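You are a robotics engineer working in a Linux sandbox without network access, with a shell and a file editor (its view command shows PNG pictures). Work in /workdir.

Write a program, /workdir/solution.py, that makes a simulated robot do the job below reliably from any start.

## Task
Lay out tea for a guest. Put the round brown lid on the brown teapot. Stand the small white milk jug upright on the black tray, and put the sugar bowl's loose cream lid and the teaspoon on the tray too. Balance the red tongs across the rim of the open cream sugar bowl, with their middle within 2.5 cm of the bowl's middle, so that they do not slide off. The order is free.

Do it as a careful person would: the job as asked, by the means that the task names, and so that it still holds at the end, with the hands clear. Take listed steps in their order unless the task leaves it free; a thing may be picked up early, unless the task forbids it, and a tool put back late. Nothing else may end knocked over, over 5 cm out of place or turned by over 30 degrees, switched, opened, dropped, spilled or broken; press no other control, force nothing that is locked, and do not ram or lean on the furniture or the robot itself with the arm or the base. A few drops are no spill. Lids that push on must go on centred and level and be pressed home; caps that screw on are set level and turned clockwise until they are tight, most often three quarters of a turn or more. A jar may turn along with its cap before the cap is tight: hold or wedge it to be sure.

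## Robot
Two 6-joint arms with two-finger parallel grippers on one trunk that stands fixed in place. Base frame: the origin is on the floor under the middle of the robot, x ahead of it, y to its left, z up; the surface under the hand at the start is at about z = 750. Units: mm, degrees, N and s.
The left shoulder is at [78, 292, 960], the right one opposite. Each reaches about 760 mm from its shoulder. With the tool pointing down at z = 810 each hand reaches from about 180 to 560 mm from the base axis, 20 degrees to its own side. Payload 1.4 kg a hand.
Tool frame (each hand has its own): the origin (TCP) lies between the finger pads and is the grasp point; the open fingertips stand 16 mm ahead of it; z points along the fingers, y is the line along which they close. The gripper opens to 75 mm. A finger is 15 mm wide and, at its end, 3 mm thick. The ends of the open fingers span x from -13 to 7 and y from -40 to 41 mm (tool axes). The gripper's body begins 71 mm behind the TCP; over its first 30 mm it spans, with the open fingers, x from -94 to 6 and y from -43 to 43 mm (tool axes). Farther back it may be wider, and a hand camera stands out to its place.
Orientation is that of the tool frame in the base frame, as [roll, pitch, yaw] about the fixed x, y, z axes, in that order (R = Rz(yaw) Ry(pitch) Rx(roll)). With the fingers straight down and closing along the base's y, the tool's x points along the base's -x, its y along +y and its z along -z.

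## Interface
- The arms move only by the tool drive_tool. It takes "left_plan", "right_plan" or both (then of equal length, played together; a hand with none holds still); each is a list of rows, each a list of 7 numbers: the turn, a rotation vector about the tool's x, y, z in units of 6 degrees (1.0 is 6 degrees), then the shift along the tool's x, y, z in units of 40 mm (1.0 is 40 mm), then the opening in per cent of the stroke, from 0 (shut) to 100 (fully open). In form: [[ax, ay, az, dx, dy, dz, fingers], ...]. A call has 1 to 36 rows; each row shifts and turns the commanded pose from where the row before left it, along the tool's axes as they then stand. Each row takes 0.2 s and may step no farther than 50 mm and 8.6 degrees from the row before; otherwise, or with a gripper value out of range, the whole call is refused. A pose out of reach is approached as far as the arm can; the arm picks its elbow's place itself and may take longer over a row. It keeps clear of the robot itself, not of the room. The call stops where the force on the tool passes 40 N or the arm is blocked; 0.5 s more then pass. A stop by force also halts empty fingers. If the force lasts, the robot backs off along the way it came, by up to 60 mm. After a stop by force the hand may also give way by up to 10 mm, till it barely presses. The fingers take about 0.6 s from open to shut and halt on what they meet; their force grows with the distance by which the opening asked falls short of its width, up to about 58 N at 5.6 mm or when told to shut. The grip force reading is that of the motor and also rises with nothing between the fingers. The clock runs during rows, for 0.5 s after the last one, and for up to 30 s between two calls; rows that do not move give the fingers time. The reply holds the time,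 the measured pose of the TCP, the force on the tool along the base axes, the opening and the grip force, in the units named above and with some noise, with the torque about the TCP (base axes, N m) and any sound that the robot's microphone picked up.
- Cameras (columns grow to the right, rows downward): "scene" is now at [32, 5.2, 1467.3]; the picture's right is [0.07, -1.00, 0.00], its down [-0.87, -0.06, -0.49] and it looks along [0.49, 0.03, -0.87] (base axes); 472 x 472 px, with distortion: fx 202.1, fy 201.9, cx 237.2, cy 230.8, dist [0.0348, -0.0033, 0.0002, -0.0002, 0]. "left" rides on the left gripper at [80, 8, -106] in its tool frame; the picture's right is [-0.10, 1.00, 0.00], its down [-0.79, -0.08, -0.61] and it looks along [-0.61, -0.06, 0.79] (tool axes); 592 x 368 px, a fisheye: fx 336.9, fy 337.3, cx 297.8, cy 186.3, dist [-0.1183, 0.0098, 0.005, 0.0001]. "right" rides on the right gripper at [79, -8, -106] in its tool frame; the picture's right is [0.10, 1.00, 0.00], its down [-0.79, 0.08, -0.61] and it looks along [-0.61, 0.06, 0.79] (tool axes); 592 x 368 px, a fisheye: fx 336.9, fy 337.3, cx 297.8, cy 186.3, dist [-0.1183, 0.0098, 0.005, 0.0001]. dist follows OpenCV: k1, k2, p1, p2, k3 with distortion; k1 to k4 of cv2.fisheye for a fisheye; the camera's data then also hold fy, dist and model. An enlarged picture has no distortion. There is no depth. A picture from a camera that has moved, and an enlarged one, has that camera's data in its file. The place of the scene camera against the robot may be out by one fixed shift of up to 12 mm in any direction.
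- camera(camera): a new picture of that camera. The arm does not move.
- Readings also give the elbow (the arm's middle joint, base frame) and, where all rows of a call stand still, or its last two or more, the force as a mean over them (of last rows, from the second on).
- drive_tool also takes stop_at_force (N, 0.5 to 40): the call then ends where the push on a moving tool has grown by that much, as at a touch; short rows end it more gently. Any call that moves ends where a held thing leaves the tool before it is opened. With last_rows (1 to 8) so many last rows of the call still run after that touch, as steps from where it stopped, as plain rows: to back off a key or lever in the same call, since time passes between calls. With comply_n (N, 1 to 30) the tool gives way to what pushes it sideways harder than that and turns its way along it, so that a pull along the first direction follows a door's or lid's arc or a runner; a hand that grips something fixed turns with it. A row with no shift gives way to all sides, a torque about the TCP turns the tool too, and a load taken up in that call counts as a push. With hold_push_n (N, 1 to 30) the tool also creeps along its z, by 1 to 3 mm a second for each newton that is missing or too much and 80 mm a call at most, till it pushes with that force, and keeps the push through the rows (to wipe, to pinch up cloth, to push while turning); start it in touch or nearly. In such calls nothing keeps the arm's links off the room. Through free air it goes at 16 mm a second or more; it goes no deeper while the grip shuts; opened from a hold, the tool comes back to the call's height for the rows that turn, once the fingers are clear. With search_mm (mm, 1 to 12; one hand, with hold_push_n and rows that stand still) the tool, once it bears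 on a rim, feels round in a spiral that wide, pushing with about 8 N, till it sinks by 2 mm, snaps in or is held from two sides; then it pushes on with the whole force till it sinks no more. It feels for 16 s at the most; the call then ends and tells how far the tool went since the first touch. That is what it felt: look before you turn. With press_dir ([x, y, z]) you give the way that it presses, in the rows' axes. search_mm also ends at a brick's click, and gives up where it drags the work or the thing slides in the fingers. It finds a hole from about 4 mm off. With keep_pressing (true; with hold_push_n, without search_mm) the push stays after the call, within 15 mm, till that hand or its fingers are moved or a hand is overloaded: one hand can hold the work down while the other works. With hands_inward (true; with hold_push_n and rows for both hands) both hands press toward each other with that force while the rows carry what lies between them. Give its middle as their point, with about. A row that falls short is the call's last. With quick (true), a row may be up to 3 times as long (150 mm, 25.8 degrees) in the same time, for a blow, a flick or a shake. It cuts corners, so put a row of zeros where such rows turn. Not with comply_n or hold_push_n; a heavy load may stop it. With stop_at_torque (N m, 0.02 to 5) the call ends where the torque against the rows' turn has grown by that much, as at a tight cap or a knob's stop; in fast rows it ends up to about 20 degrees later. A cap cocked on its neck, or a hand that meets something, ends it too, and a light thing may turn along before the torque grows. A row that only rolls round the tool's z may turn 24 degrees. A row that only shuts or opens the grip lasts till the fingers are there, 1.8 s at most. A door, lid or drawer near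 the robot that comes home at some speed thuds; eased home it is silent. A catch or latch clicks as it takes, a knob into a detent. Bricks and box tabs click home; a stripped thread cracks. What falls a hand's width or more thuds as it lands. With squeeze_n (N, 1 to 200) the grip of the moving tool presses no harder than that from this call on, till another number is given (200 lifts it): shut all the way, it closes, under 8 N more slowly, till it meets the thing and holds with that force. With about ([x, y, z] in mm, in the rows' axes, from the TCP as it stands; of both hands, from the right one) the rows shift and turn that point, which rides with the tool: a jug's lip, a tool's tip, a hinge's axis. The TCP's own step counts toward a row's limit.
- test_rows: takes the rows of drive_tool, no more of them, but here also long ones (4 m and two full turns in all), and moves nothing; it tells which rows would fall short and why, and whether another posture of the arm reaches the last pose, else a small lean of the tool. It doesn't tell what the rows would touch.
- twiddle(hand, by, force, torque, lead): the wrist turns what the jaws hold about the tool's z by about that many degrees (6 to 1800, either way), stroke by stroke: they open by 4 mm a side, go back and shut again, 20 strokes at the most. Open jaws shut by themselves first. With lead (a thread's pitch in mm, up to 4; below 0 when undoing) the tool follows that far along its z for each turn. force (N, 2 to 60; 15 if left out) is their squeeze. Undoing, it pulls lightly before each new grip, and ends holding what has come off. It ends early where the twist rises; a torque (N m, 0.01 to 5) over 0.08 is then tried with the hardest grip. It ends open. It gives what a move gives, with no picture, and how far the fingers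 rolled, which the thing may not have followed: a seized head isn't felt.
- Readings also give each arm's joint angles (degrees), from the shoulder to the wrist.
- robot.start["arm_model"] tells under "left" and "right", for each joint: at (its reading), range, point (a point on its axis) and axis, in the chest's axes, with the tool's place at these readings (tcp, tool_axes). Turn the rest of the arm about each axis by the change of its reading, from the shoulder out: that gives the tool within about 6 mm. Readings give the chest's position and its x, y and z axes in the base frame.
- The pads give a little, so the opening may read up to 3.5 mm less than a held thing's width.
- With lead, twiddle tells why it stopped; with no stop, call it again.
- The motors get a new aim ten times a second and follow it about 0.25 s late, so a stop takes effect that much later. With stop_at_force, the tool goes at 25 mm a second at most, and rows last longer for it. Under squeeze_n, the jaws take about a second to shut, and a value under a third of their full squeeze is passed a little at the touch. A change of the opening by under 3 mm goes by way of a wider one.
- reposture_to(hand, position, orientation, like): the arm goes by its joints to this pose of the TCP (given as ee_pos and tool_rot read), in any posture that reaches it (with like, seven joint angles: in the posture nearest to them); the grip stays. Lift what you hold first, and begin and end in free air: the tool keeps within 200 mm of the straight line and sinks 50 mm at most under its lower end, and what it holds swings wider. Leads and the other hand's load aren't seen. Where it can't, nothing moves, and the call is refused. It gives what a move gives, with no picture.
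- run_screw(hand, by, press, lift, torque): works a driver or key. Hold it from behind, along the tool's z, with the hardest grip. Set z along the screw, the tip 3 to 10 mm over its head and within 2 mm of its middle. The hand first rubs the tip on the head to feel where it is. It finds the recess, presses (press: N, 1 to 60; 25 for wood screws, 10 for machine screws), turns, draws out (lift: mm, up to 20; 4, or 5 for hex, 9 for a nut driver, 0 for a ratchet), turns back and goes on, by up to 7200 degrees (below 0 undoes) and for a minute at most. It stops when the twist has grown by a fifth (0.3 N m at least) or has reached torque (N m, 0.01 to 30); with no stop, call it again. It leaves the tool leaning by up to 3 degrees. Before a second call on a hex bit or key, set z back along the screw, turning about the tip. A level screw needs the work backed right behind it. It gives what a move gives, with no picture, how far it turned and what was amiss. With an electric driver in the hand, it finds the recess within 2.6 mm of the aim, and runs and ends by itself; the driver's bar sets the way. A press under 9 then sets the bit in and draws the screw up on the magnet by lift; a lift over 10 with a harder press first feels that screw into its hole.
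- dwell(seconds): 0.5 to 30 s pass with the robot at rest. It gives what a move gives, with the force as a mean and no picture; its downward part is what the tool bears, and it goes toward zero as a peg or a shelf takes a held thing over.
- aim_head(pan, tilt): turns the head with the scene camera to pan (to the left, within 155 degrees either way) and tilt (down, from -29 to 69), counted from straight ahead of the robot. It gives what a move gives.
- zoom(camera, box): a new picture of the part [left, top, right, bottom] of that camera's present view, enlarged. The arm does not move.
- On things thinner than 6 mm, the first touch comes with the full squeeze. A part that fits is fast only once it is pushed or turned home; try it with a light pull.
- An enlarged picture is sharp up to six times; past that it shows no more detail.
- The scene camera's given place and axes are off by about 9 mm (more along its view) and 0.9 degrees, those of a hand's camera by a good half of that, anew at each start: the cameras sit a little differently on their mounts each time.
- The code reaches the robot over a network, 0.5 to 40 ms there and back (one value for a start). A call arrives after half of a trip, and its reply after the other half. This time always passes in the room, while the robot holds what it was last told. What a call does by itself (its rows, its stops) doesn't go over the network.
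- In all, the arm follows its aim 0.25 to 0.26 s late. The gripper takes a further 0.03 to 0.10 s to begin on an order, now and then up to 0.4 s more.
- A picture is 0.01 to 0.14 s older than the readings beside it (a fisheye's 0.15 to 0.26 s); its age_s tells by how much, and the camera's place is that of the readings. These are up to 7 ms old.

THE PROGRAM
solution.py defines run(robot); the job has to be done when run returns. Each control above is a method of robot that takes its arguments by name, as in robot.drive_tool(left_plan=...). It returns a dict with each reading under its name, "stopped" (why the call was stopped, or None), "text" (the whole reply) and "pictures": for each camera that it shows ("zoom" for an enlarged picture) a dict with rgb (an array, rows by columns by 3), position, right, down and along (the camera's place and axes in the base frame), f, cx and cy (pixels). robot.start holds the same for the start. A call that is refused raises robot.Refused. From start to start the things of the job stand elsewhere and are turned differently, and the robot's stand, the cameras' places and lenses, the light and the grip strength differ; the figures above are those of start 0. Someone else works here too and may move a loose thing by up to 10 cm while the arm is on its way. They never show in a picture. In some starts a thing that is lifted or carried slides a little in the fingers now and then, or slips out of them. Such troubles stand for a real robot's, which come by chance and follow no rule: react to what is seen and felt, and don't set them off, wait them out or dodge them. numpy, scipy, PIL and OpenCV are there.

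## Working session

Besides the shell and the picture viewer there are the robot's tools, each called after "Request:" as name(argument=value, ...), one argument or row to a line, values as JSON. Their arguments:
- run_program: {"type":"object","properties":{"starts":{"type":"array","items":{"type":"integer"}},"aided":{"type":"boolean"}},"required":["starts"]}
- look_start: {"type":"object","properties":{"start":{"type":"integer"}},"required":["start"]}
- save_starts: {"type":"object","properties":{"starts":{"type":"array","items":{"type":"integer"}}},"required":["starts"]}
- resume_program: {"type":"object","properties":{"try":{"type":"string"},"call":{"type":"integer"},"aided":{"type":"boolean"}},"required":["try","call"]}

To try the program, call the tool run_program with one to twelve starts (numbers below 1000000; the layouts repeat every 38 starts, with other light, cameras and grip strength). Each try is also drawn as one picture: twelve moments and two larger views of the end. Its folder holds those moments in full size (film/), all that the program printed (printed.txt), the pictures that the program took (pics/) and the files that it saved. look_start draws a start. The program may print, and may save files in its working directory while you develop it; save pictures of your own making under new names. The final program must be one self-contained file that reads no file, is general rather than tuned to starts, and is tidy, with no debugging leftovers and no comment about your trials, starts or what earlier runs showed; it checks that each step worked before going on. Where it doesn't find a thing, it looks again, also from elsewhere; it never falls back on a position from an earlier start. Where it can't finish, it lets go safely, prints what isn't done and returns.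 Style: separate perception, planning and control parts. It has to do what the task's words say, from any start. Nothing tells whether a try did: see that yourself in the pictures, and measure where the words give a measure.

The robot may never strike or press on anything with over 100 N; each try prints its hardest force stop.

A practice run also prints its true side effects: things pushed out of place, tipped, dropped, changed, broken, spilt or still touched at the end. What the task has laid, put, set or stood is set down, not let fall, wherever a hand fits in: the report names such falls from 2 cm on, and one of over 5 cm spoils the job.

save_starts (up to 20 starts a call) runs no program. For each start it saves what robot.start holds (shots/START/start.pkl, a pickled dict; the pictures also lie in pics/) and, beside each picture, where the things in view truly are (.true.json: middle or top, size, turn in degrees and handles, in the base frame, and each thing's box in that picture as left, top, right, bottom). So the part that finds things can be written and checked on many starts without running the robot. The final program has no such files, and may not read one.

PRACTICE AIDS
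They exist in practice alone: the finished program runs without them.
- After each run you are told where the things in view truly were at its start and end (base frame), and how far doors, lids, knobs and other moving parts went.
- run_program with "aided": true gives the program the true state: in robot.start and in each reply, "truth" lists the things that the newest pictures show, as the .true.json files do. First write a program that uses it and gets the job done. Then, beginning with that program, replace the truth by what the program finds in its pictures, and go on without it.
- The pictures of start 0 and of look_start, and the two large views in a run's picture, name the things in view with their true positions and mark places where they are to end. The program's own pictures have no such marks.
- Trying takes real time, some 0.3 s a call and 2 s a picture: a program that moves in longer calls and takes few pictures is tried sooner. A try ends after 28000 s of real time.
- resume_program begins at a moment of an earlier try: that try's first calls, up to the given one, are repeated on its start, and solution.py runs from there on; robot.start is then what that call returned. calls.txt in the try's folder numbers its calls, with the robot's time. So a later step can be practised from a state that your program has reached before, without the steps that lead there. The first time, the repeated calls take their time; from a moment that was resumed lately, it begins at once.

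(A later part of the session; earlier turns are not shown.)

```bash
cd /workdir; cat parts/a_head.py parts/g_plan.py
```

```text
"""Lay out tea for a guest with a two-armed robot.

The head camera finds the things on the desk, and the hand cameras guide each grasp and each setting down.
The parts of this file are geometry, models, perception, calibration, planning, control and the job itself.
Lengths are in mm and angles in degrees, in the robot's base frame unless stated.
"""
import copy
from collections import Counter
from contextlib import suppress
from dataclasses import dataclass, field, replace

import cv2
import numpy as np
from scipy.interpolate import CubicSpline
from scipy.spatial.transform import Rotation

# ======================================================================================
# Geometry
# ======================================================================================

HANDS = ('left', 'right')
DESK = 750.0
UP = np.array([0.0, 0.0, 1.0])


def vec(*values):
    return np.array(values, float)


def turn(rotvec):
    """Rotation matrix of a rotation vector in degrees."""
    return cv2.Rodrigues(np.radians(np.asarray(rotvec, float)))[0]


def rotvec_of(matrix):
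    return np.degrees(Rotation.from_matrix(matrix).as_rotvec())


def yawed(angle):
    return turn([0.0, 0.0, angle])


def heading(angle):
    """Level unit vector(s) at the given yaw."""
    a = np.radians(angle)
    return np.stack([np.cos(a), np.sin(a), 0 * a], -1)


def bearing(v):
    return np.degrees(np.arctan2(v[..., 1], v[..., 0]))


def wrap(angle):
    return (angle + 180.0) % 360.0 - 180.0


def level(v):
    return np.asarray(v, float) * [1.0, 1.0, 0.0]


def span(v):
    """Level length of vector(s)."""
    return np.hypot(v[..., 0], v[..., 1])


def unit(v):
    return v / (np.linalg.norm(v, axis=-1, keepdims=True) + 1e-9)


def ramp(x, zero, one):
    """0 at `zero`, 1 at `one`, straight between them and flat beyond."""
    return np.clip((x - zero) / (one - zero), 0.0, 1.0)


def line(a, b, count):
    return np.linspace(vec(*a), vec(*b), count)


def combinations(*axes):
    """Every combination of values, as one flat array for each axis."""
    return [a.ravel().astype(float) for a in np.meshgrid(*axes)]


def block(xs, ys, zs):
    """The points of a grid."""
    return np.stack(combinations(xs, ys, zs), -1)


def pointing(yaw, pitch):
    """Tool axes with the fingers `pitch` off straight down towards `yaw`, closing level."""
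    yaw, pitch = np.broadcast_arrays(np.radians(yaw), np.radians(pitch))
    cy, sy, cp, sp = np.cos(yaw), np.sin(yaw), np.cos(pitch), np.sin(pitch)
    return np.stack([np.stack([-cp * cy, -cp * sy, -sp], -1),
                     np.stack([-sy, cy, 0 * cy], -1),
                     np.stack([sp * cy, sp * sy, -cp], -1)], -1)


@dataclass
class Pose:
    """A place `p` and axes `R` (as columns)."""
    p: np.ndarray
    R: np.ndarray

    def __matmul__(self, other):
        return Pose(self.p + self.R @ other.p, self.R @ other.R)

    def inverse(self):
        return Pose(-self.R.T @ self.p, self.R.T)

    def apply(self, points):
        return np.asarray(points) @ self.R.T + self.p

    def local(self, points):
        return (np.asarray(points) - self.p) @ self.R

    def shifted(self, by):
        return Pose(self.p + by, self.R)

    def spun(self, angle):
        """The pose turned about the vertical through its own place."""
        return Pose(self.p, yawed(angle) @ self.R)

    def angle_to(self, other):
        return np.linalg.norm(rotvec_of(self.R.T @ other.R))

    def toward(self, other, share):
        return Pose(self.p + share * (other.p - self.p), turn(share * rotvec_of(other.R @ self.R.T)) @ self.R)


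STILL = Pose(np.zeros(3), np.eye(3))
ROUND = heading(np.arange(0.0, 360.0, 5.0))


def standing(x, y, z=DESK, yaw=0.0):
    return Pose(vec(x, y, z), yawed(yaw))


# ======================================================================================
# Planning
# ======================================================================================

HOVER = 45.0
JOINT_RANGE = np.array([(-110, 110), (-88, 118), (14, 175), (-88, 88), (-88, 88), (-118, 118)], float)


@dataclass(frozen=True)
class Grip:
    """How to take a thing: the point between the pads, the opening to come with, and the width when held."""
    point: tuple
    gap: float
    held: tuple
    best_pitch: float
    across: bool = False
    skews: tuple = (0,)
    slides: tuple = (0,)


GRIPS = {
    POT_LID: Grip((0, 0, 33), 50, (12, 22), 32),
    BOWL_LID: Grip((0, 0, 30), 50, (12, 22), 25),
    JUG: Grip((0, 0, 78), 75, (52, 68), 25),
    SPOON: Grip((-4, 0, 8), 36, (1, 11), 10, True, (-20, -10, 0, 10, 20), (-45, -30, -15, 0, 8)),
    TONGS: Grip((-2, 0, 14), 60, (8, 42), 10, True, (-8, 0, 8), (-55, -38, -20, -10, 0, 8)),
}


def placed(points, p, R):
    return np.einsum('...ij,nj->...ni', R, points) + p[..., None, :]


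def strain(hand, p, R, reserve=5.0):
    """A cost that grows as poses near the limits of the arm, and is infinite within `reserve` mm or degrees of them."""
    joints, spare = joints_for(hand, p, R)
    margin = np.minimum(joints - JOINT_RANGE[:, 0], JOINT_RANGE[:, 1] - joints).min(-1)
    cost = 3 * ramp(spare, 22, 4) + 3 * ramp(margin, 18, 6) + (joints[..., 4] / 45) ** 2 + (joints[..., 5] / 90) ** 2
    return np.where(np.minimum(spare, margin) > reserve, cost, np.inf)


def within_reach(hand, pose):
    return joints_for(hand, pose.p, pose.R)[1] > 0


def crowding(gaps):
    return np.where(gaps > 3, 12 * ramp(gaps, 24, 3) ** 2, np.inf)


def reach_costs(hand, p, R):
    """The strain of coming straight down to each pose."""
    return np.maximum(strain(hand, p, R), strain(hand, p + HOVER * UP, R))


def hand_costs(name, p, R, support, things, load=np.zeros((0, 3))):
    """The cost of the open hand's nearness to the desk and the things, with the points of its load."""
    body = hand_points(GRIPS[name].gap)
    upper = placed(body[body[:, 2] < -15], p, R)
    costs = crowding(clearance(placed(np.r_[body, load], p, R), obstacles(things, name, support)))
    costs += crowding(upper[:, body[body[:, 2] < -15, 2] < -30, 2].min(-1) - DESK)
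    return costs + crowding(clearance(upper, solids_of(support, things[support]))) if support in things else costs


def grasps(name, things):
    """All ways to take a thing as (cost, hand, tool pose), cheapest first."""
    grip, pose, found = GRIPS[name], things[name], []
    own_yaw, support, fallen = yaw_of(pose), support_of(name, pose.p[2]), has_fallen(name, pose)
    for hand in HANDS:
        if grip.across or fallen:
            skew, pitch, along, flip = combinations(grip.skews, np.arange(-45, 61, 5), grip.slides, (0, 180))
            yaw, costs = own_yaw + flip + skew, (skew / 12) ** 2 + (along / 20) ** 2
        else:
            swing, pitch, along, costs = combinations(np.arange(-90, 91, 10), np.arange(10, 66, 5), [0], [0])
            yaw = bearing(pose.p - SHOULDERS[hand]) + swing
        R = pointing(yaw, pitch)
        p = pose.apply(grip.point + along[:, None] * [1, 0, 0]) - R @ PAD
        costs = costs + ((pitch - grip.best_pitch) / 20) ** 2 + reach_costs(hand, p, R)
        if name == JUG:
            costs[np.abs(np.sin(np.radians(yaw - own_yaw))) > 0.8] = np.inf
        p, R, costs = (a[np.isfinite(costs)] for a in (p, R, costs))
        costs += hand_costs(name, p, R, support, things)
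        if name == JUG and not fallen:
            gaps = clearance(placed(hand_points(grip.held[1]), p, R), solids_of(JUG, pose, JUG_HANDLE_AND_SPOUT))
            costs += crowding(gaps + 2) / 2
        found += [(costs[i], hand, Pose(p[i], R[i])) for i in np.flatnonzero(np.isfinite(costs))]
    return sorted(found, key=lambda item: item[0])


def gripped(name, tool, pose):
    """Where a thing sits in the tool's axes once the fingers have centred it and turned a long one along them."""
    if GRIPS[name].across:
        pad, spin = tool.apply(PAD), yawed(wrap(2 * (bearing(tool.R[:, 1]) - 90 - bearing(pose.R[:, 0]))) / 2)
        pose = Pose(pad + spin @ (pose.p - pad), spin @ pose.R)
    held = tool.inverse() @ pose
    return held.shifted(vec(0, -held.apply(GRIPS[name].point)[1], 0))


def moved_along(grasp, name, old, new):
    """The same grasp for a thing that is at `new` instead of `old`."""
    point, spin = GRIPS[name].point, yawed(yaw_of(new) - yaw_of(old))
    return Pose(new.apply(point) + spin @ (grasp.p - old.apply(point)), spin @ grasp.R)


@dataclass
class Seats:
    """Places where a point of a thing may be set down, what each costs, and how far the thing leans back there.

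    `swing` is the hand's yaw against the line from its shoulder, where that isn't free.
    """
    places: np.ndarray
    costs: np.ndarray
    point: tuple = (0, 0, 0)
    leans: np.ndarray = 0.0
    swing: float = None


GOALS = {POT_LID: TEAPOT, BOWL_LID: TRAY, SPOON: TRAY, JUG: TRAY, TONGS: BOWL}
TRAY_PLACES = {JUG: vec(25, -90, 0), BOWL_LID: vec(-30, 110, 0), SPOON: vec(0, 15, 0)}
HANDY_PLACE = vec(420, 0, DESK)
# A flatter hand reaches farther, so the lid may come to a far teapot with its near edge down.
LID_LEANS = vec(0, 9)


def final_seats(name, things):
    goal = things[GOALS[name]]
    if name == POT_LID:
        raised = RIMS[POT_LID][0].radius * np.sin(np.radians(LID_LEANS))
        return Seats(lid_on(goal).p + raised[:, None] * UP, 1.6 * LID_LEANS, leans=LID_LEANS)
    if name == TONGS:
        return Seats(goal.p[None] + TONGS_SEAT * UP, np.zeros(1), TONGS_MIDDLE)
    places = goal.apply(block(np.arange(-120, 121, 20), np.arange(-72, 73, 18), [TRAY_FLOOR - DESK]))
    return Seats(places, (span(places - goal.p - TRAY_PLACES[name]) / 90) ** 2)


def handy_seats(name, things, bare):
    """Sets of places on the bare desk, best where both hands reach with ease.

    A fallen jug whose mouth points away from the robot can't be turned upright; it is laid down again turned aside.
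    """
    costs = (span(bare - HANDY_PLACE) / 70) ** 2
    if has_fallen(name, things[name]):
        return [Seats(bare + JUG_BELLY, costs, JUG_BELLY, lean * JUG_TILT, swing)
                for lean, swing in ((1, None), (-1, -105), (-1, -90), (-1, 90), (-1, 105))]
    return [Seats(bare, costs)]


def placings(name, hand, held, seats, things):
    """Ways to set down a thing that sits at `held` in the tool's axes, as (cost, its pose), cheapest first."""
    places, upright = seats.places, held.R.T
    swings = [seats.swing] if seats.swing else np.arange(-90, 91, 10.0 if len(places) < 10 else 22.5)
    yaws = bearing(places - SHOULDERS[hand])[:, None] + swings
    angles = np.c_[yaws.ravel(), -np.repeat(seats.leans + np.zeros(len(places)), len(swings))]
    R = Rotation.from_euler('ZY', angles, degrees=True).as_matrix() @ yawed(90 - bearing(upright[:, 1])) @ upright
    p = np.repeat(places, len(swings), 0) - R @ held.apply(seats.point)
    costs = np.repeat(seats.costs, len(swings)) + reach_costs(hand, p, R)
    order = np.argsort(costs)[:min(250, np.isfinite(costs).sum())]
    p, R, costs = p[order], R[order], costs[order]
    costs += hand_costs(name, p, R, support_of(name, places[0, 2]), things, held.apply(underside(name)))
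    return [(costs[i], Pose(p[i], R[i]) @ held) for i in np.argsort(costs) if np.isfinite(costs[i])]


def sweep(hand, start, goal, bulge, count):
    """Poses from start to goal round the shoulder, bulging outward by so many mm; the wrist stays unwound."""
    ends = []
    for pose in (start, goal):
        arm, yaw = pose.p - SHOULDERS[hand], bearing(pose.R[:, 1]) - 90
        ends.append(np.r_[bearing(arm), span(arm), pose.p[2], wrap(yaw - bearing(arm))])
    share = np.linspace(0, 1, count)
    angle, radius, z, yaw = (ends[0] + share[:, None] * (ends[1] - ends[0])).T
    p = level(SHOULDERS[hand]) + (radius + bulge * np.sin(np.pi * share))[:, None] * heading(angle) + z[:, None] * UP
    first, last = (yawed(-end[0] - end[3]) @ pose.R for end, pose in zip(ends, (start, goal)))
    tilts = Rotation.from_rotvec(share[:, None] * rotvec_of(last @ first.T), degrees=True).as_matrix() @ first
    return p, Rotation.from_euler('z', (angle + yaw)[:, None], degrees=True).as_matrix() @ tilts


def route(hand, start, goal, body, solids, margin):
    """The lowest way between two poses that keeps `margin` above everything: (cost, poses), or None."""
    ways = []
    for bulge in (0, -50, 50, -110, -180):
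        p, R = sweep(hand, start, goal, bulge, 25)
        beside, above = beside_and_above(placed(body, p, R), solids)
        leeway = np.minimum(span(p - start.p), span(p - goal.p))[:, None, None] / 2 + 4
        lift = np.where(beside < np.minimum(margin, leeway), margin - above, 0).max((1, 2)).clip(0)
        run = np.r_[0, np.cumsum(span(np.diff(p, axis=0)) + 2)]
        lift = (lift - np.maximum(np.abs(run - run[:, None]) - 15, 0)).max(1)
        p = p + lift[:, None] * UP
        cost = (run[-1] + np.trapezoid(lift, run) / 15) / 250
        if np.isfinite(strain(hand, p, R, 10.0 if bulge > 0 else 1.0)[int(lift[0] < 10):]).all():
            ways.append((cost, [Pose(*pose) for pose in zip(p, R)] + [goal]))
    return min(ways, key=lambda way: way[0], default=None)


@dataclass
class Move:
    """Take a thing with one hand at `grasp` and set it down on one of the seats."""
    cost: float
    name: str
    hand: str
    grasp: Pose
    seats: Seats
    goal: Pose
    final: bool = True


LIFT = 28.0


def plan_carry(name, hand, start, held, seats, things):
    """The cheapest way to bring a held thing over a seat: (cost, the thing's pose there, tool poses), or None."""
    body = np.r_[hand_points(GRIPS[name].held[1]), held.apply(underside(name))]
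    solids = np.r_[obstacles(things, name), DESK_TOP]
    for cost, goal in placings(name, hand, held, seats, things)[:4]:
        if way := route(hand, start, (goal @ held.inverse()).shifted(LIFT * UP), body, solids, 20):
            return cost + way[0], goal, way[1]
    return None


def plan_move(name, seats, things, failed):
    """The cheapest move of a thing to one of the seats, or None; grasps like those of failed moves cost more."""
    def with_failures(cost, hand, grasp):
        return cost + 3 * sum(move.name == name and move.grasp.angle_to(grasp) < 12 for move in failed), hand, grasp

    best, tried = None, set()
    for cost, hand, grasp in sorted((with_failures(*item) for item in grasps(name, things)), key=lambda item: item[0]):
        held = gripped(name, grasp, things[name])
        kind = (hand, round(grasp.R[2, 0], 2)) + (() if name in LIDS else (round(held.R[1, 0] * 2), held.R[0, 0] > 0))
        if best and cost + 1.5 > best.cost:
            break
        if kind not in tried and (carry := plan_carry(name, hand, grasp.shifted(LIFT * UP), held, seats, things)):
            if not best or cost + carry[0] < best.cost:
                best = Move(cost + carry[0], name, hand, grasp, seats, carry[1])
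        tried.add(kind)
    return best


def choose_move(todo, things, bare, failed):
    """The first easy move, or else the easiest; a thing that can't well go straight to its goal is first put handy."""
    moves = []
    for name in todo:
        if move := plan_move(name, final_seats(name, things), things, failed):
            moves.append(move)
            if move.cost < 9:
                return move
    for name in todo:
        for seats in handy_seats(name, things, bare):
            if move := len(bare) and plan_move(name, seats, things, failed):
                if then := plan_move(name, final_seats(name, things), {**things, name: move.goal}, failed):
                    moves.append(replace(move, cost=max(move.cost, then.cost) + 3, final=False))
    return min(moves, key=lambda move: move.cost, default=None)


def plan_tipping(grasp, pose, things):
    """Tool poses that straddle the upper arm of tongs on their side and push it over to where there is more room."""
    start = Pose(pose.apply(vec(5, 0, 34)) - grasp.R @ PAD, grasp.R)
    pushes = np.outer([45, -45], pose.R[:, 1])
    room = clearance(start.apply(hand_points(GRIPS[TONGS].gap)) + pushes[:, None], obstacles(things, TONGS))
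    return [start.shifted(share * pushes[room.argmax()]) for share in np.linspace(0, 1, 4)] if room.max() > 3 else []


def is_done(name, things):
    """Whether a thing is where the job wants it."""
    if name not in things or GOALS[name] not in things or has_fallen(name, things[name]):
        return False
    pose, goal = things[name], things[GOALS[name]]
    if GOALS[name] == TRAY:
        return on_tray(goal, pose.apply(underside(name) * (0.8 if name == SPOON else 0.6)))
    middle = pose.apply(TONGS_MIDDLE) if name == TONGS else pose.p
    return bool(support_of(name, pose.p[2])) and span(middle - goal.p) < 16


def first_look_pose(name, hand, grasp, things):
    """A pose over a grasp from which to check the thing; a little farther back where there is room, to see more."""
    over = grasp.shifted((HOVER + 10 * (name == JUG)) * UP)
    back = over.shifted(-30 * ramp(grasp.R[2, 0], -0.3, -0.6) * unit(level(grasp.R[:, 2])))
    room = clearance(back.apply(hand_points(GRIPS[name].gap)), obstacles(things)) > 22
    return back if room and np.isfinite(strain(hand, back.p, back.R)) else over


def look_pose(hand, mount, style, things):
    """The pose of a style (pitch, swing, height) from which a hand's camera has most rims in clear view."""
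    pitch, swing, z = style
    rims = np.array([rim_centre(name, pose) for name, pose in things.items()])
    best = None
    for angle in np.arange(-45, 56, 5.0) * (1 if hand == 'right' else -1):
        for radius in range(300, 561, 20):
            pose = Pose(level(SHOULDERS[hand]) + radius * heading(angle) + z * UP, pointing(angle + swing, pitch))
            seen = (pose @ mount).local(rims)
            distance = np.linalg.norm(seen, axis=1)
            u, v = np.degrees(np.arctan2(seen[:, :2].T, seen[:, 2]))
            clear = np.maximum(ramp(v, 2, -6), ramp(np.abs(u), 14, 6) * ramp(v, 20, 12))
            score = (clear * ramp(v, -32, -22) * ramp(np.abs(u), 52, 40) * ramp(distance, 600, 300)).sum()
            score -= 0.2 * strain(hand, pose.p, pose.R)
            if best is None or score > best[0]:
                best = score, pose
    return best[1]
```

```bash
cd /workdir; ./build.sh dev/e37.py; cat parts/e_scene.py parts/e_hand.py; cat dev/rec.py
```

```text
# ---- The whole desk ----

# The height at which each thing that may stand on the tray shows best.
SEEN_AT = {JUG: 98.6, BOWL_LID: 8.0, POT_LID: 8.0, SPOON: 8.0, TONGS: 17.0}


def at_level(view, name, pose, z):
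    """The pose of a thing seen at `pose` if it truly stands at height z."""
    x, y, _ = view.at_height(view.project(pose.apply(SEEN_AT[name] * UP)), z + SEEN_AT[name])[0]
    return Pose(vec(x, y, z), pose.R)


def still_at(plan, name, guess, reach=12, before=()):
    """The pose of a round thing that a plan view shows near a guess, or None."""
    seen = guess and not has_fallen(name, guess) and sight_close(plan, name, guess, reach, 0.0, 0.0, before)
    return standing(*seen.pose.p) if seen and seen.support > 0.55 else None


def find_teapot(plan, known):
    """The teapot's pose and whether its lid is on it; the pose is None if it isn't found."""
    if pose := find_round(plan, TEAPOT):
        return pose, False
    blobs = peaks(plan.layer('brown', 25), 2, 90)
    guesses = [standing(*plan.at_height(pixel, DESK + 55)[0, :2]) for pixel in blobs]
    for guess in filter(None, [known] + guesses):
        lid = lid_on(guess)
        pose = still_at(plan, POT_LID, lid, 20) or still_at(plan, TEAPOT, guess, 20, [(POT_LID, lid)])
        if pose and has_colour(plan, POT_LID, lid_on(teapot := standing(*pose.p[:2])), 8):
            return teapot, True
    return None, False


def desk_outline(plan):
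    """The convex outline, in pixels, of the largest desk-coloured patch of a plan view."""
    grey = (np.abs(plan.layer('red')) < 0.12) & (np.abs(plan.layer('blue')) < 0.2)
    plain = cv2.erode((plan.valid & grey & (plan.layer('light') > -0.45)).astype(np.uint8), np.ones((7, 7)))
    patches = cv2.findContours(plain, cv2.RETR_EXTERNAL, cv2.CHAIN_APPROX_SIMPLE)[0]
    return cv2.convexHull(max(patches, key=cv2.contourArea, default=np.zeros((1, 1, 2), np.int32)))


def find_spoon(plan, things, known, doubts, least):
    """The likeliest spoon that scores at least `least`, or None.

    It lies on the desk or the tray, clear of the other things, with like ground on both sides. The place
    where it last was speaks for it; the places in `doubts`, which a close look has shown empty, against it.
    """
    others, desk, best = obstacles(things, TRAY), desk_outline(plan), None
    found = STENCILS[SPOON].search(plan, DESK, np.arange(0, 360, 5.0), count=10)
    if known:
        found.append(STENCILS[SPOON].refine(plan, at_level(plan, SPOON, known, DESK), 20, 12))
    for pose, score in found:
        ground = [np.nan_to_num(plan.values('light', pose.apply(line((-60, y, 0), (10, y, 0), 15)))) for y in (-10, 10)]
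        score -= 0.3 * min(abs(np.median(ground[0] - ground[1])), 1)
        score += 0.15 * bool(known and span(pose.p - known.p) < 25)
        score -= 0.2 * sum(span(pose.p - place) < 25 for place in doubts)
        lies = (cv2.pointPolygonTest(desk, plan.project(pose.p).tolist(), True) > 8
                or (TRAY in things and on_tray(things[TRAY], pose.p)))
        if score > least and lies and clearance(pose.apply(line((-60, 0, 0), (60, 0, 0), 13)), others) > -2:
            best, least = pose, score
    dbg('  spoon', least)
    return best


def rest_spoon(plan, pose, tray):
    """The pose of a spoon that was found as if it lay on the desk, though it may lie on the tray or over its rim."""
    found = []
    for balance in (-5.5, 25.5):
        guess = pose
        for reach in (16, 6):
            guess, score = STENCILS[SPOON].refine(plan, spoon_at_rest(guess, tray, balance), reach, 8)
        found.append((score, guess))
    return max(found, key=lambda item: item[0])[1]


def find_tray(plan, known):
    """The likeliest tray, or None; the place where it last was speaks for it."""
    found = [(score + 0.15 * bool(known and span(pose.p - known.p) < 25), pose)
             for pose, score in STENCILS[TRAY].search(plan, DESK, np.arange(0, 180, 4.0), shrink=4)]
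    score, pose = max(found, key=lambda item: item[0])
    return pose if score > 0.55 else None


def find_tongs(plan, things):
    pose, score = STENCILS[TONGS].search(plan, DESK, np.arange(0, 360, 7.5))[0]
    if score < 0.35:
        return None
    raised = at_level(plan, TONGS, pose, DESK + TONGS_SEAT)
    if BOWL in things and span(raised.p - things[BOWL].p) < 55:
        pose, score = STENCILS[TONGS].refine(plan, raised, 12, 5)
    dbg('  tongs', score)
    return pose


def jug_votes(plan, pose, shifts, spread):
    """How well a plan view bears out the jug's outlines, with china between its flanks, for each shift of a pose."""
    points, normals = flank_contour(FLANKS[JUG], pose.local(plan.pose.p))
    if len(points) < 20:
        return np.zeros(len(shifts))
    flanks = pose.apply(points) + shifts[:, None]
    inside, outside = (sample(plan.layer('china'), plan.project(flanks + by * normals @ pose.R.T)) for by in (-7, 5))
    edges = weighted_mean(plan, plan.layer('edges', spread), flanks, edge_weights(plan, pose, points, normals))
    return 0.2 * np.mean(inside - outside, -1) + 0.4 * edges + 0.4 * agreement(plan, JUG, pose, (), shifts, spread)


def find_fallen_jug(plan, things, doubts):
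    """The pose of a jug that lies or, less likely, leans on its handle; or None. Its x axis points down."""
    others = [plan.project(rim_centre(name, pose)) for name, pose in things.items() if name in RIMS]
    shifts = block(np.arange(-36, 37, 4), np.arange(-36, 37, 4), [0])
    axes = [yawed(yaw) @ turn([0, tilt, 0]) for yaw in range(0, 360, 12) for tilt in (42, 76, JUG_TILT)]
    best, least = None, 0.6
    for pixel in peaks(plan.layer('china', 14) - plan.layer('china', 45), 6, 60):
        guesses = [Pose(plan.at_height(pixel, DESK + 42)[0] - R @ JUG_BELLY, R) for R in axes]
        votes = np.array([jug_votes(plan, guess, shifts, 2.0) for guess in guesses])
        for i in np.argsort(-votes.max(1))[:5]:
            pose = fit_round(plan, JUG, guesses[i].shifted(shifts[votes[i].argmax()]), 2.0, 8.0, True).pose
            score = jug_votes(plan, pose, np.zeros((1, 3)), 0.7)[0] - 0.06 * (pose.R[2, 2] > 0.5)
            apart = all(span(other - plan.project(pose.apply(JUG_BELLY))) > 45 for other in others)
            if score > least and apart and all(span(pose.p - place) > 25 for place in doubts):
                best, least = pose, score
    dbg('  fallen', least, best and best.p, best and best.R[:, 2])
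    return best


def read_desk(plan, known, doubts, least):
    """The poses of all things of the job that a plan view shows; `known` tells where they last were."""
    things, plain = {}, plan.without('scarlet')
    if tray := find_tray(plan, known.get(TRAY)):
        things[TRAY] = tray
    for name in (BOWL, JUG, BOWL_LID):
        others = [pose for other, pose in things.items() if pose and other != TRAY]
        things[name] = still_at(plain, name, known.get(name)) or find_round(plain, name, others)
    things[TEAPOT], covered = find_teapot(plan, known.get(TEAPOT))
    things[POT_LID] = lid_on(things[TEAPOT]) if covered else find_round(plan, POT_LID)
    things = {name: pose for name, pose in things.items() if pose}
    for name in YAW_STENCILS.keys() & things.keys():
        things[name] = standing(*things[name].p, find_yaw(plan, name, things[name].p))
    if JUG not in things and (jug := find_fallen_jug(plan, things, doubts)):
        things[JUG] = jug
    if tongs := find_tongs(plan, things):
        things[TONGS] = tongs
    if spoon := find_spoon(plan, things, known.get(SPOON), doubts, least):
        things[SPOON] = rest_spoon(plan, spoon, tray) if tray else spoon
    for name in (SEEN_AT.keys() - {SPOON}) & things.keys():
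        if tray and things[name].p[2] < TRAY_FLOOR and on_tray(tray, things[name].p):
            things[name] = at_level(plan, name, things[name], TRAY_FLOOR)
    return things


def bare_places(plan):
    """Places on the near part of the desk round which a plan view shows nothing but the desk."""
    places = block(np.arange(300, 541, 30), np.arange(-150, 301, 30), [DESK])
    patch = np.r_[25 * ROUND[::6], 50 * ROUND[::3], 75 * ROUND[::2]] + places[:, None]
    limits = {'light': 0.6, 'red': 0.12, 'blue': 0.2}
    odd = sum(np.abs(plan.values(layer, patch)) > limit for layer, limit in limits.items())
    return places[(odd > 0).mean(1) < 0.05]


# ---- Close looks ----

def sight_tipped(view, name, place, reach):
    """A lid that may lie askew, as on the edge of the teapot's opening or on another thing."""
    guesses = [standing(*place)] + [Pose(place + 4 * UP, turn(16 * axis)) for axis in ROUND[::9]]
    return max((sight_close(view, name, guess, reach, 4.0, 4.0) for guess in guesses), key=lambda seen: seen.support)


def close_plan(view, name, guess):
    """A hand view of a flat thing, redrawn as if from above."""
    x, y, z = guess.p
    plan = plan_view([view], view.pose.p, (x - 130, x + 130), (y - 130, y + 130), z=z + SEEN_AT[name])
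    plan.valid = cv2.erode(plan.valid.astype(np.uint8), np.ones((5, 5))) > 0
    return plan


def locate(view, name, things, reach, before=()):
    """The pose of a thing within about `reach` mm of its known place in a hand view, or None."""
    guess = things[name]
    if support_of(name, guess.p[2]) == TEAPOT:
        seen = sight_tipped(view, name, lid_on(things[TEAPOT]).p, 12)
        return seen.pose if seen.support > 0.35 else None
    if has_fallen(name, guess):
        seen = sight_close(view, name, guess, reach, 6.0, 6.0)
        dbg('  locate fallen', seen.support, seen.pose.apply(78 * UP) - guess.apply(78 * UP), seen.pose.R[:, 2])
        return seen.pose if seen.support > 0.35 else None
    if name in RIMS:
        view = view.without('scarlet')
        seen = sight_close(view, name, guess, reach, 4.0, 0.5, before)
        pose = guess.shifted(rim_centre(name, seen.pose) - rim_centre(name, guess))
        dbg('  locate', name, seen.support, pose.p - guess.p, seen.pose.R[:2, 2])
        if name in LIDS and seen.support < 0.7:
            tipped = sight_tipped(view, name, guess.p, reach)
            dbg('  tipped', tipped.support, tipped.pose.p - guess.p, tipped.pose.R[:2, 2])
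            if tipped.support > max(seen.support + 0.12, 0.55):
                return tipped.pose
        return pose if seen.support > 0.45 else None
    swing = reach / (7 if lies_flat(guess) else 3)
    pose, score = STENCILS[name].refine(close_plan(view, name, guess), guess, reach, swing)
    dbg('  locate', name, score, pose.p - guess.p, wrap(bearing(pose.R[:, 0]) - bearing(guess.R[:, 0])))
    return pose if score > (0.4 if name == SPOON else 0.3) else None


def tongs_on_side(view, guess):
    """The pose of the tongs if a hand view shows them standing on one arm, or else None."""
    pose, score = TONGS_ON_SIDE.refine(close_plan(view, TONGS, guess), guess, 30, 10)
    dbg('  on side', score)
    return pose if score > 0.5 else None


def grazing_error(tool):
    """How much nearer the teapot's opening seems than it is, where a flat hand sees it nearly edge on."""
    return 7 * ramp(np.degrees(np.arcsin(-tool.R[2, 0])), 46, 61)


def lid_is_seated(view, teapot):
    """Whether a hand view shows the lid level and, across the line of sight, where it sits on the teapot."""
    lid = sight_tipped(view, POT_LID, lid_on(teapot).p, 12)
    pot = sight_close(view, TEAPOT, teapot, 10, 3.0, 0.5, [(POT_LID, lid.pose)])
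    centre = rim_centre(POT_LID, lid.pose)
    off = np.cross(centre - rim_centre(POT_LID, lid_on(pot.pose)), unit(centre - view.pose.p))
    tilt = np.degrees(np.arccos(lid.pose.R[2, 2]))
    dbg('  check lid', lid.support, tilt, pot.support, np.linalg.norm(off))
    return bool(lid.support > 0.35 and tilt < 4 and tilt + np.linalg.norm(off) < 7)


def tray_is_at(view, tray, place, before):
    """Whether the tray's sides near a place are where expected, as far as the things in `before` leave them in view."""
    brightness = blur(view.rgb.mean(2), 2)
    for outward in heading(vec(0, 90, 180, 270)):
        edge = (outward + np.linspace(-0.8, 0.8, 17)[:, None] * np.cross(UP, outward)) * [*TRAY_HALF, 0]
        probes = tray.apply(edge + vec(-20 * outward + 10 * UP, 20 * outward, 20 * outward + 20 * UP)[:, None])
        pixels = view.project(probes)
        shown = view.shows(pixels).all(0) & (span(tray.apply(edge) - place) < 150)
        shown &= clearance(probes[1][:, None], ROBOT_BASE) > 15
        for other in before:
            shown &= ~hidden_by(*other, view.pose.p, probes.reshape(-1, 3), 4.0).reshape(3, -1).any(0)
        inside, *outside = sample(brightness, pixels)[:, shown]
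        dbg('  tray', shown.sum(), np.sum(np.max(outside, 0) > 1.5 * inside + 8))
        if shown.sum() > 4 and np.mean(np.max(outside, 0) > 1.5 * inside + 8) < 0.3:
            return False
    return True


# ---- Things in the hand; views and poses are in tool axes ----

def pivoted(held, angle):
    """A held thing's pose once it has turned between the pads."""
    R = turn([0, angle, 0])
    return Pose(PAD - R @ PAD, R) @ held


def round_in_hand(view, name, held):
    """How a round thing sits in the hand now, turned or slid down; as before if the view doesn't tell.

    The jug's rim shows nearly edge on and says little about its tilt, so it takes more to believe that it has turned.
    """
    reach, rise, caution = (6, 2.0, 0.02) if name == JUG else (10, 5.0, 0.005)
    slides, leans = ((0, 7, 14, 21), [0.5]) if name == JUG else ([0], (0.5, 5.0))
    rated = [(agreement(view, name, held)[0] + 0.04, held)]
    for angle, slide, lean in zip(*combinations(np.arange(-24, 25, 8), slides, leans)):
        seen = sight_close(view, name, pivoted(held.shifted(-slide * held.R[:, 2]), angle), reach, rise, lean)
        if seen.support > 0.45:
            rated.append((seen.support - caution * seen.pose.angle_to(held) - 0.005 * slide, seen.pose))
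    rating, pose = max(rated, key=lambda item: item[0])
    dbg('  held', rating, pose.apply(GRIPS[name].point), 'tilt', rotvec_of(pose.R @ held.R.T))
    return pose


def tongs_in_hand(view, first, held):
    """How the squeezed tongs sit in the hand now, given the view and their pose from when they were grasped."""
    def red_along(view, pose):
        pixels = view.project(pose.apply(strip))
        red = sample(view.layer('red, not brown'), pixels).max(0)
        return np.where(pixels[..., 1].min(0) > 0, red, np.nan)

    def slid(angle, x, z):
        return pivoted(held, angle).shifted(vec(x, 0, z))

    strip = block(np.arange(-120, 121, 1.5), np.arange(-12, 13, 2), [18]).reshape(13, -1, 3)
    red, best = red_along(first, held), np.zeros(3)
    for step in (3, 1):
        slides = best + step * block(np.arange(-12, 13), np.arange(-4, 5), np.arange(-2, 4))
        misfits = vec(*[np.nanmean((red_along(view, slid(*slide)) - red) ** 2) for slide in slides])
        best = slides[np.argmin(misfits + slides**2 @ [2e-5, 1e-4, 2e-4])]
    dbg('  held', best, misfits.min())
    return slid(*best)


# ---- The gripper in its own camera ----

def hide_gripper(view, mount, gap):
    """Mark the fingers, the gripper's body and the lens's dark corners as not valid in a hand view."""
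    own = view.seen_from(mount)
    height, width = view.valid.shape
    mask = np.zeros((height, width), np.uint8)
    body = np.concatenate([line((x, -70, -62), (x, 70, -62), 9) for x in (7, -94)])
    for part in (finger_points(gap, -1), finger_points(gap, 1), body):
        cv2.fillConvexPoly(mask, cv2.convexHull(np.round(own.project(part)).astype(np.int32)), 1)
    u, v = np.meshgrid(np.arange(width), np.arange(height))
    view.valid = (cv2.dilate(mask, np.ones((7, 7))) == 0) & (np.hypot(u - view.centre[0], v - view.centre[1]) < 315)


def find_mount(views, mount):
    """The camera's place in tool axes, from where the open fingertips show in several of its pictures."""
    brightest = np.max([view.rgb.mean(2) for view in views], 0)
    own = views[0].seen_from(mount)
    across, offsets = [], []
    for apex in FINGER_APEXES:
        corner = own.project(apex) - 36
        grid = corner + np.stack(np.meshgrid(np.arange(0, 72, 0.25), np.arange(0, 84, 0.25)), -1)
        patch = sample(brightest, grid)
        dark = patch < (np.percentile(patch, 4) + np.percentile(patch, 70)) / 2
        labels = cv2.connectedComponents(dark.astype(np.uint8))[1]
        finger = labels == np.argmax(np.bincount(labels[-1][dark[-1]], minlength=2))
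        top = np.argmax(finger.any(1))
        ray = own.rays(vec(grid[top:top + 4][finger[top:top + 4]][:, 0].mean(), grid[top, 0, 1]))[0]
        across.append(np.eye(3) - np.outer(ray, ray))
        offsets.append(across[-1] @ apex)
    place = np.linalg.lstsq(np.concatenate(across), np.concatenate(offsets), rcond=None)[0]
    miss = np.linalg.norm(np.concatenate(across) @ place - np.concatenate(offsets))
    return Pose(place, mount.R) if miss < 2.0 and np.linalg.norm(place - mount.p) < 28 else None


import pickle, time, traceback
class Rec:
    def __init__(s, robot):
        s._r = robot; s.start = robot.start; s.Refused = robot.Refused; s.log = [('start', s._clean(robot.start))]; s.f = open('dbg.txt', 'w'); s.t = 0; s.last = {}; s.potyaw = 0
    def _clean(s, r):
        d = {k: v for k, v in r.items() if k != 'pictures'}; d['pictures'] = {k: dict(v) for k, v in r.get('pictures', {}).items()}; return d
    def tr(s, d):
        T = {t['name']: t for t in d.get('truth') or [] if 'centre' in t and 'yaw' in t}
        for n, t in T.items():
            if n not in SHAPES: continue
            now = np.r_[t['centre'], t.get('tilt') or 0]
            if n in s.last and np.abs(now - s.last[n]).max() > (0.5 if n == 'teapot lid' else 1.5):
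                extra = now[:3] - vec(*s.last['teapot'][:2], 0) - 2.8 * heading(s.potyaw) if n == 'teapot lid' and 'teapot' in s.last and now[2] > 830 else ''
                print('%d        TRUE' % len(s.log), n, now, t['yaw'], extra, file=s.f, flush=True)
            if n not in s.last or np.abs(now - s.last[n]).max() > (0.5 if n == 'teapot lid' else 1.5): s.last[n] = now
            if n == 'teapot': s.potyaw = t['yaw']
    def __getattr__(s, name):
        def call(**kw):
            r = getattr(s._r, name)(**kw); d = s._clean(r); d['args'] = kw; s.tr(d); s.log.append((name, d)); s.t = r.get('time_s', s.t); return r
        return call
REC = None
def dbg(*a):
    np.set_printoptions(precision=2, suppress=True, linewidth=200)
    print('%d %.1f' % (len(REC.log) - 1, REC.t), *[round(float(x), 2) if isinstance(x, (float, np.floating)) else x for x in a], file=REC.f, flush=True)
_run = run
OUT = []; _J = []; _pp = lambda p: (p.p, p.R)
_init, _look, _desk = Job.__init__, Cameras.look, Cameras.desk
def _init2(j, r): _init(j, r); _J.append(j)
def _things(): return {n: _pp(p) for n, p in _J[-1].things.items()} if _J else {}
def _look2(c, arm):
    v = _look(c, arm); OUT.append(dict(i=len(REC.log) - 1, kind='hand', hand=arm.hand, pose=_pp(v.pose), tool=_pp(arm.where()), mount=_pp(arm.model.mount), gap=c.motors.gap(arm.hand), things=_things(), truth=REC.log[-1][1].get('truth'), load=arm.load, held=arm.held and _pp(arm.held))); return v
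def _desk2(c):
    i = len(REC.log); v = _desk(c); OUT.append(dict(i=i, kind='plan', head=c.head.copy(), things=_things(), truth=REC.log[i][1].get('truth'))); return v
Job.__init__, Cameras.look, Cameras.desk = _init2, _look2, _desk2
def run(robot):
    global REC
    REC = Rec(robot)
    try: _run(REC)
    except Exception:
        dbg(traceback.format_exc()); print('CRASH', traceback.format_exc()[-300:])
    finally:
        pickle.dump(REC.log, open('log.pkl', 'wb')); pickle.dump(OUT, open('views.pkl', 'wb'))
```

Request:
run_program(
  starts=[2,4,5],
  aided=true,
)

```text
start 2: the program ran to its end; ended at 484 s after 498 calls; force stops 0; side effects: milk jug tipped; picture: runs/045_start2/film.png
truly, at the start (base frame, mm): teapot lid middle [569.0, 174.0, 770.0], turned 92.0 degrees; teapot middle [537.0, 357.0, 797.0], turned -48.0 degrees; milk jug middle [558.0, -60.0, 800.0], turned 0.0 degrees; tea tray top [410.0, -270.0, 755.0], turned -90.0 degrees; sugar bowl lid middle [576.0, 59.0, 768.0], turned -18.0 degrees; teaspoon middle [377.0, -30.0, 757.0], turned 147.0 degrees; tongs middle [325.0, 305.0, 765.0], turned -90.0 degrees; sugar bowl middle [364.0, 96.0, 782.0], turned 119.0 degrees; leather tray middle [410.0, -270.0, 761.0], turned -90.0 degrees; top desk drawer middle [459.0, 80.0, 613.0], slid to 0.0 (shut 0.0, open 360.0)
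truly, at the end (base frame, mm): teapot lid middle [569.0, 174.0, 770.0], turned 92.0 degrees; teapot middle [537.0, 357.0, 797.0], turned -48.0 degrees; milk jug middle [450.0, -358.0, 785.0], turned 96.0 degrees; tea tray top [410.0, -270.0, 755.0], turned -90.0 degrees; sugar bowl lid middle [576.0, 59.0, 768.0], turned -18.0 degrees; teaspoon middle [377.0, -30.0, 757.0], turned 147.0 degrees; tongs middle [325.0, 305.0, 765.0], turned -90.0 degrees; sugar bowl middle [364.0, 96.0, 782.0], turned 119.0 degrees; leather tray middle [410.0, -270.0, 761.0], turned -90.0 degrees; tea bag middle [547.0, -510.0, 760.0]
truly, parts that move: top desk drawer slides from 0 (shut) to 360 (open) mm: 0 at the start, 0 to 0 on the way, 0 at the end; kettle lid turns from 0 (shut) to 80 (open) degrees: 0 at the start, 0 to 0 on the way, 0 at the end; kettle switch turns from 0 (shut) to 14 (open) degrees: 0 at the start, 0 to 0 on the way, 0 at the end; desk light switch rocker turns from -7 (shut) to 7 (open) degrees: 7 at the start, 7 to 7 on the way, 7 at the end; kettle lid button slides from 0 (shut) to 3 (open) mm: -0 at the start, -0 to -0 on the way, -0 at the end
cycle 0 (array([ 444., -390.,  789.]), -183, 76)
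Moving the milk jug: the fingers have lost their hold.
  -> True 2
cycle 1 (array([ 456., -264.,  800.]), -135, 92)
  -> True 1
cycle 2 (array([ 386., -341.,  792.]), 6, 0)
  -> True 1
cycle 3 None
  -> False 1
Not done: the lid is not on the teapot; the sugar bowl's lid is not on the tray; the teaspoon is not on the tray; the milk jug is not on the tray; the tongs are not across the sugar bowl.

start 4: the program ran to its end; ended at 189 s after 190 calls; force stops 1, the hardest at 40 N; side effects: milk jug tipped; picture: runs/045_start4/film.png
truly, at the start (base frame, mm): teapot lid middle [543.0, 207.0, 770.0], turned -59.0 degrees; teapot middle [584.0, 436.0, 797.0], turned -60.0 degrees; milk jug middle [558.0, -10.0, 800.0], turned 0.0 degrees; tea tray top [377.0, -231.0, 755.0], turned -92.0 degrees; sugar bowl lid middle [579.0, 92.0, 768.0], turned -21.0 degrees; teaspoon middle [397.0, 38.0, 757.0], turned 168.0 degrees; tongs middle [384.0, 453.0, 765.0], turned -90.0 degrees; sugar bowl middle [327.0, 227.0, 782.0], turned -96.0 degrees; leather tray middle [377.0, -231.0, 761.0], turned -92.0 degrees; top desk drawer middle [459.0, 130.0, 613.0], slid to 0.0 (shut 0.0, open 360.0)
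truly, at the end (base frame, mm): teapot lid middle [543.0, 207.0, 770.0], turned -59.0 degrees; teapot middle [584.0, 436.0, 797.0], turned -60.0 degrees; milk jug middle [498.0, -57.0, 784.0], turned -153.0 degrees; tea tray top [377.0, -231.0, 755.0], turned -92.0 degrees; sugar bowl lid middle [579.0, 92.0, 768.0], turned -21.0 degrees; teaspoon middle [397.0, 38.0, 757.0], turned 168.0 degrees; tongs middle [384.0, 453.0, 765.0], turned -90.0 degrees; sugar bowl middle [327.0, 227.0, 782.0], turned -96.0 degrees; leather tray middle [377.0, -231.0, 761.0], turned -92.0 degrees; tea bag middle [547.0, -460.0, 760.0]
truly, parts that move: top desk drawer slides from 0 (shut) to 360 (open) mm: 0 at the start, 0 to 0 on the way, 0 at the end; kettle lid turns from 0 (shut) to 80 (open) degrees: 0 at the start, 0 to 0 on the way, 0 at the end; kettle switch turns from 0 (shut) to 14 (open) degrees: 0 at the start, 0 to 0 on the way, 0 at the end; desk light switch rocker turns from -7 (shut) to 7 (open) degrees: 7 at the start, 7 to 7 on the way, 7 at the end; kettle lid button slides from 0 (shut) to 3 (open) mm: -0 at the start, -0 to -0 on the way, -0 at the end
cycle 0 (array([ 418., -142.,  798.]), 2, 92)
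Moving the milk jug: the right arm was stopped.
Moving the milk jug: the hand camera does not find the milk jug.
  -> False 3
Not done: the lid is not on the teapot; the sugar bowl's lid is not on the tray; the teaspoon is not on the tray; the milk jug is not on the tray; the tongs are not across the sugar bowl.

start 5: the program ran to its end; ended at 388 s after 387 calls; force stops 0; side effects: milk jug tipped; picture: runs/045_start5/film.png
truly, at the start (base frame, mm): teapot lid middle [541.0, 201.0, 770.0], turned 142.0 degrees; teapot middle [666.0, 439.0, 797.0], turned 172.0 degrees; milk jug middle [499.0, -25.0, 800.0], turned -100.0 degrees; tea tray top [410.0, -270.0, 755.0], turned -90.0 degrees; sugar bowl lid middle [624.0, 41.0, 768.0], turned -13.0 degrees; teaspoon middle [295.0, -35.0, 757.0], turned -133.0 degrees; tongs middle [389.0, 434.0, 765.0], turned -90.0 degrees; sugar bowl middle [337.0, 131.0, 782.0], turned 69.0 degrees; leather tray middle [410.0, -270.0, 761.0], turned -90.0 degrees; top desk drawer middle [459.0, 80.0, 613.0], slid to 0.0 (shut 0.0, open 360.0)
truly, at the end (base frame, mm): teapot lid middle [541.0, 201.0, 770.0], turned 142.0 degrees; teapot middle [666.0, 439.0, 797.0], turned 172.0 degrees; milk jug middle [431.0, -2.0, 806.0], turned -20.0 degrees; tea tray top [410.0, -270.0, 755.0], turned -90.0 degrees; sugar bowl lid middle [624.0, 41.0, 768.0], turned -13.0 degrees; teaspoon middle [295.0, -35.0, 757.0], turned -133.0 degrees; tongs middle [389.0, 434.0, 765.0], turned -90.0 degrees; sugar bowl middle [337.0, 131.0, 782.0], turned 69.0 degrees; leather tray middle [410.0, -270.0, 761.0], turned -90.0 degrees; tea bag middle [547.0, -510.0, 760.0]
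truly, parts that move: top desk drawer slides from 0 (shut) to 360 (open) mm: 0 at the start, 0 to 0 on the way, 0 at the end; kettle lid turns from 0 (shut) to 80 (open) degrees: 0 at the start, 0 to 0 on the way, 0 at the end; kettle switch turns from 0 (shut) to 14 (open) degrees: 0 at the start, 0 to 0 on the way, 0 at the end; desk light switch rocker turns from -7 (shut) to 7 (open) degrees: 7 at the start, 7 to 7 on the way, 7 at the end; kettle lid button slides from 0 (shut) to 3 (open) mm: -0 at the start, -0 to -0 on the way, -0 at the end; middle desk drawer slides from 0 (shut) to 360 (open) mm: 0 at the start, 0 to 0 on the way, 0 at the end
cycle 0 (array([ 483., -317.,  789.]), -6, 93)
  -> True 2
cycle 1 (array([349., -25., 787.]), -27, 0)
Moving the milk jug: the hand camera does not find the milk jug.
Moving the milk jug: the hand camera does not find the milk jug.
Moving the milk jug: the hand camera does not find the milk jug.
Moving the milk jug: the hand camera does not find the milk jug.
Moving the milk jug: the hand camera does not find the milk jug.
  -> False 5
Not done: the lid is not on the teapot; the sugar bowl's lid is not on the tray; the teaspoon is not on the tray; the milk jug is not on the tray; the tongs are not across the sugar bowl.
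```

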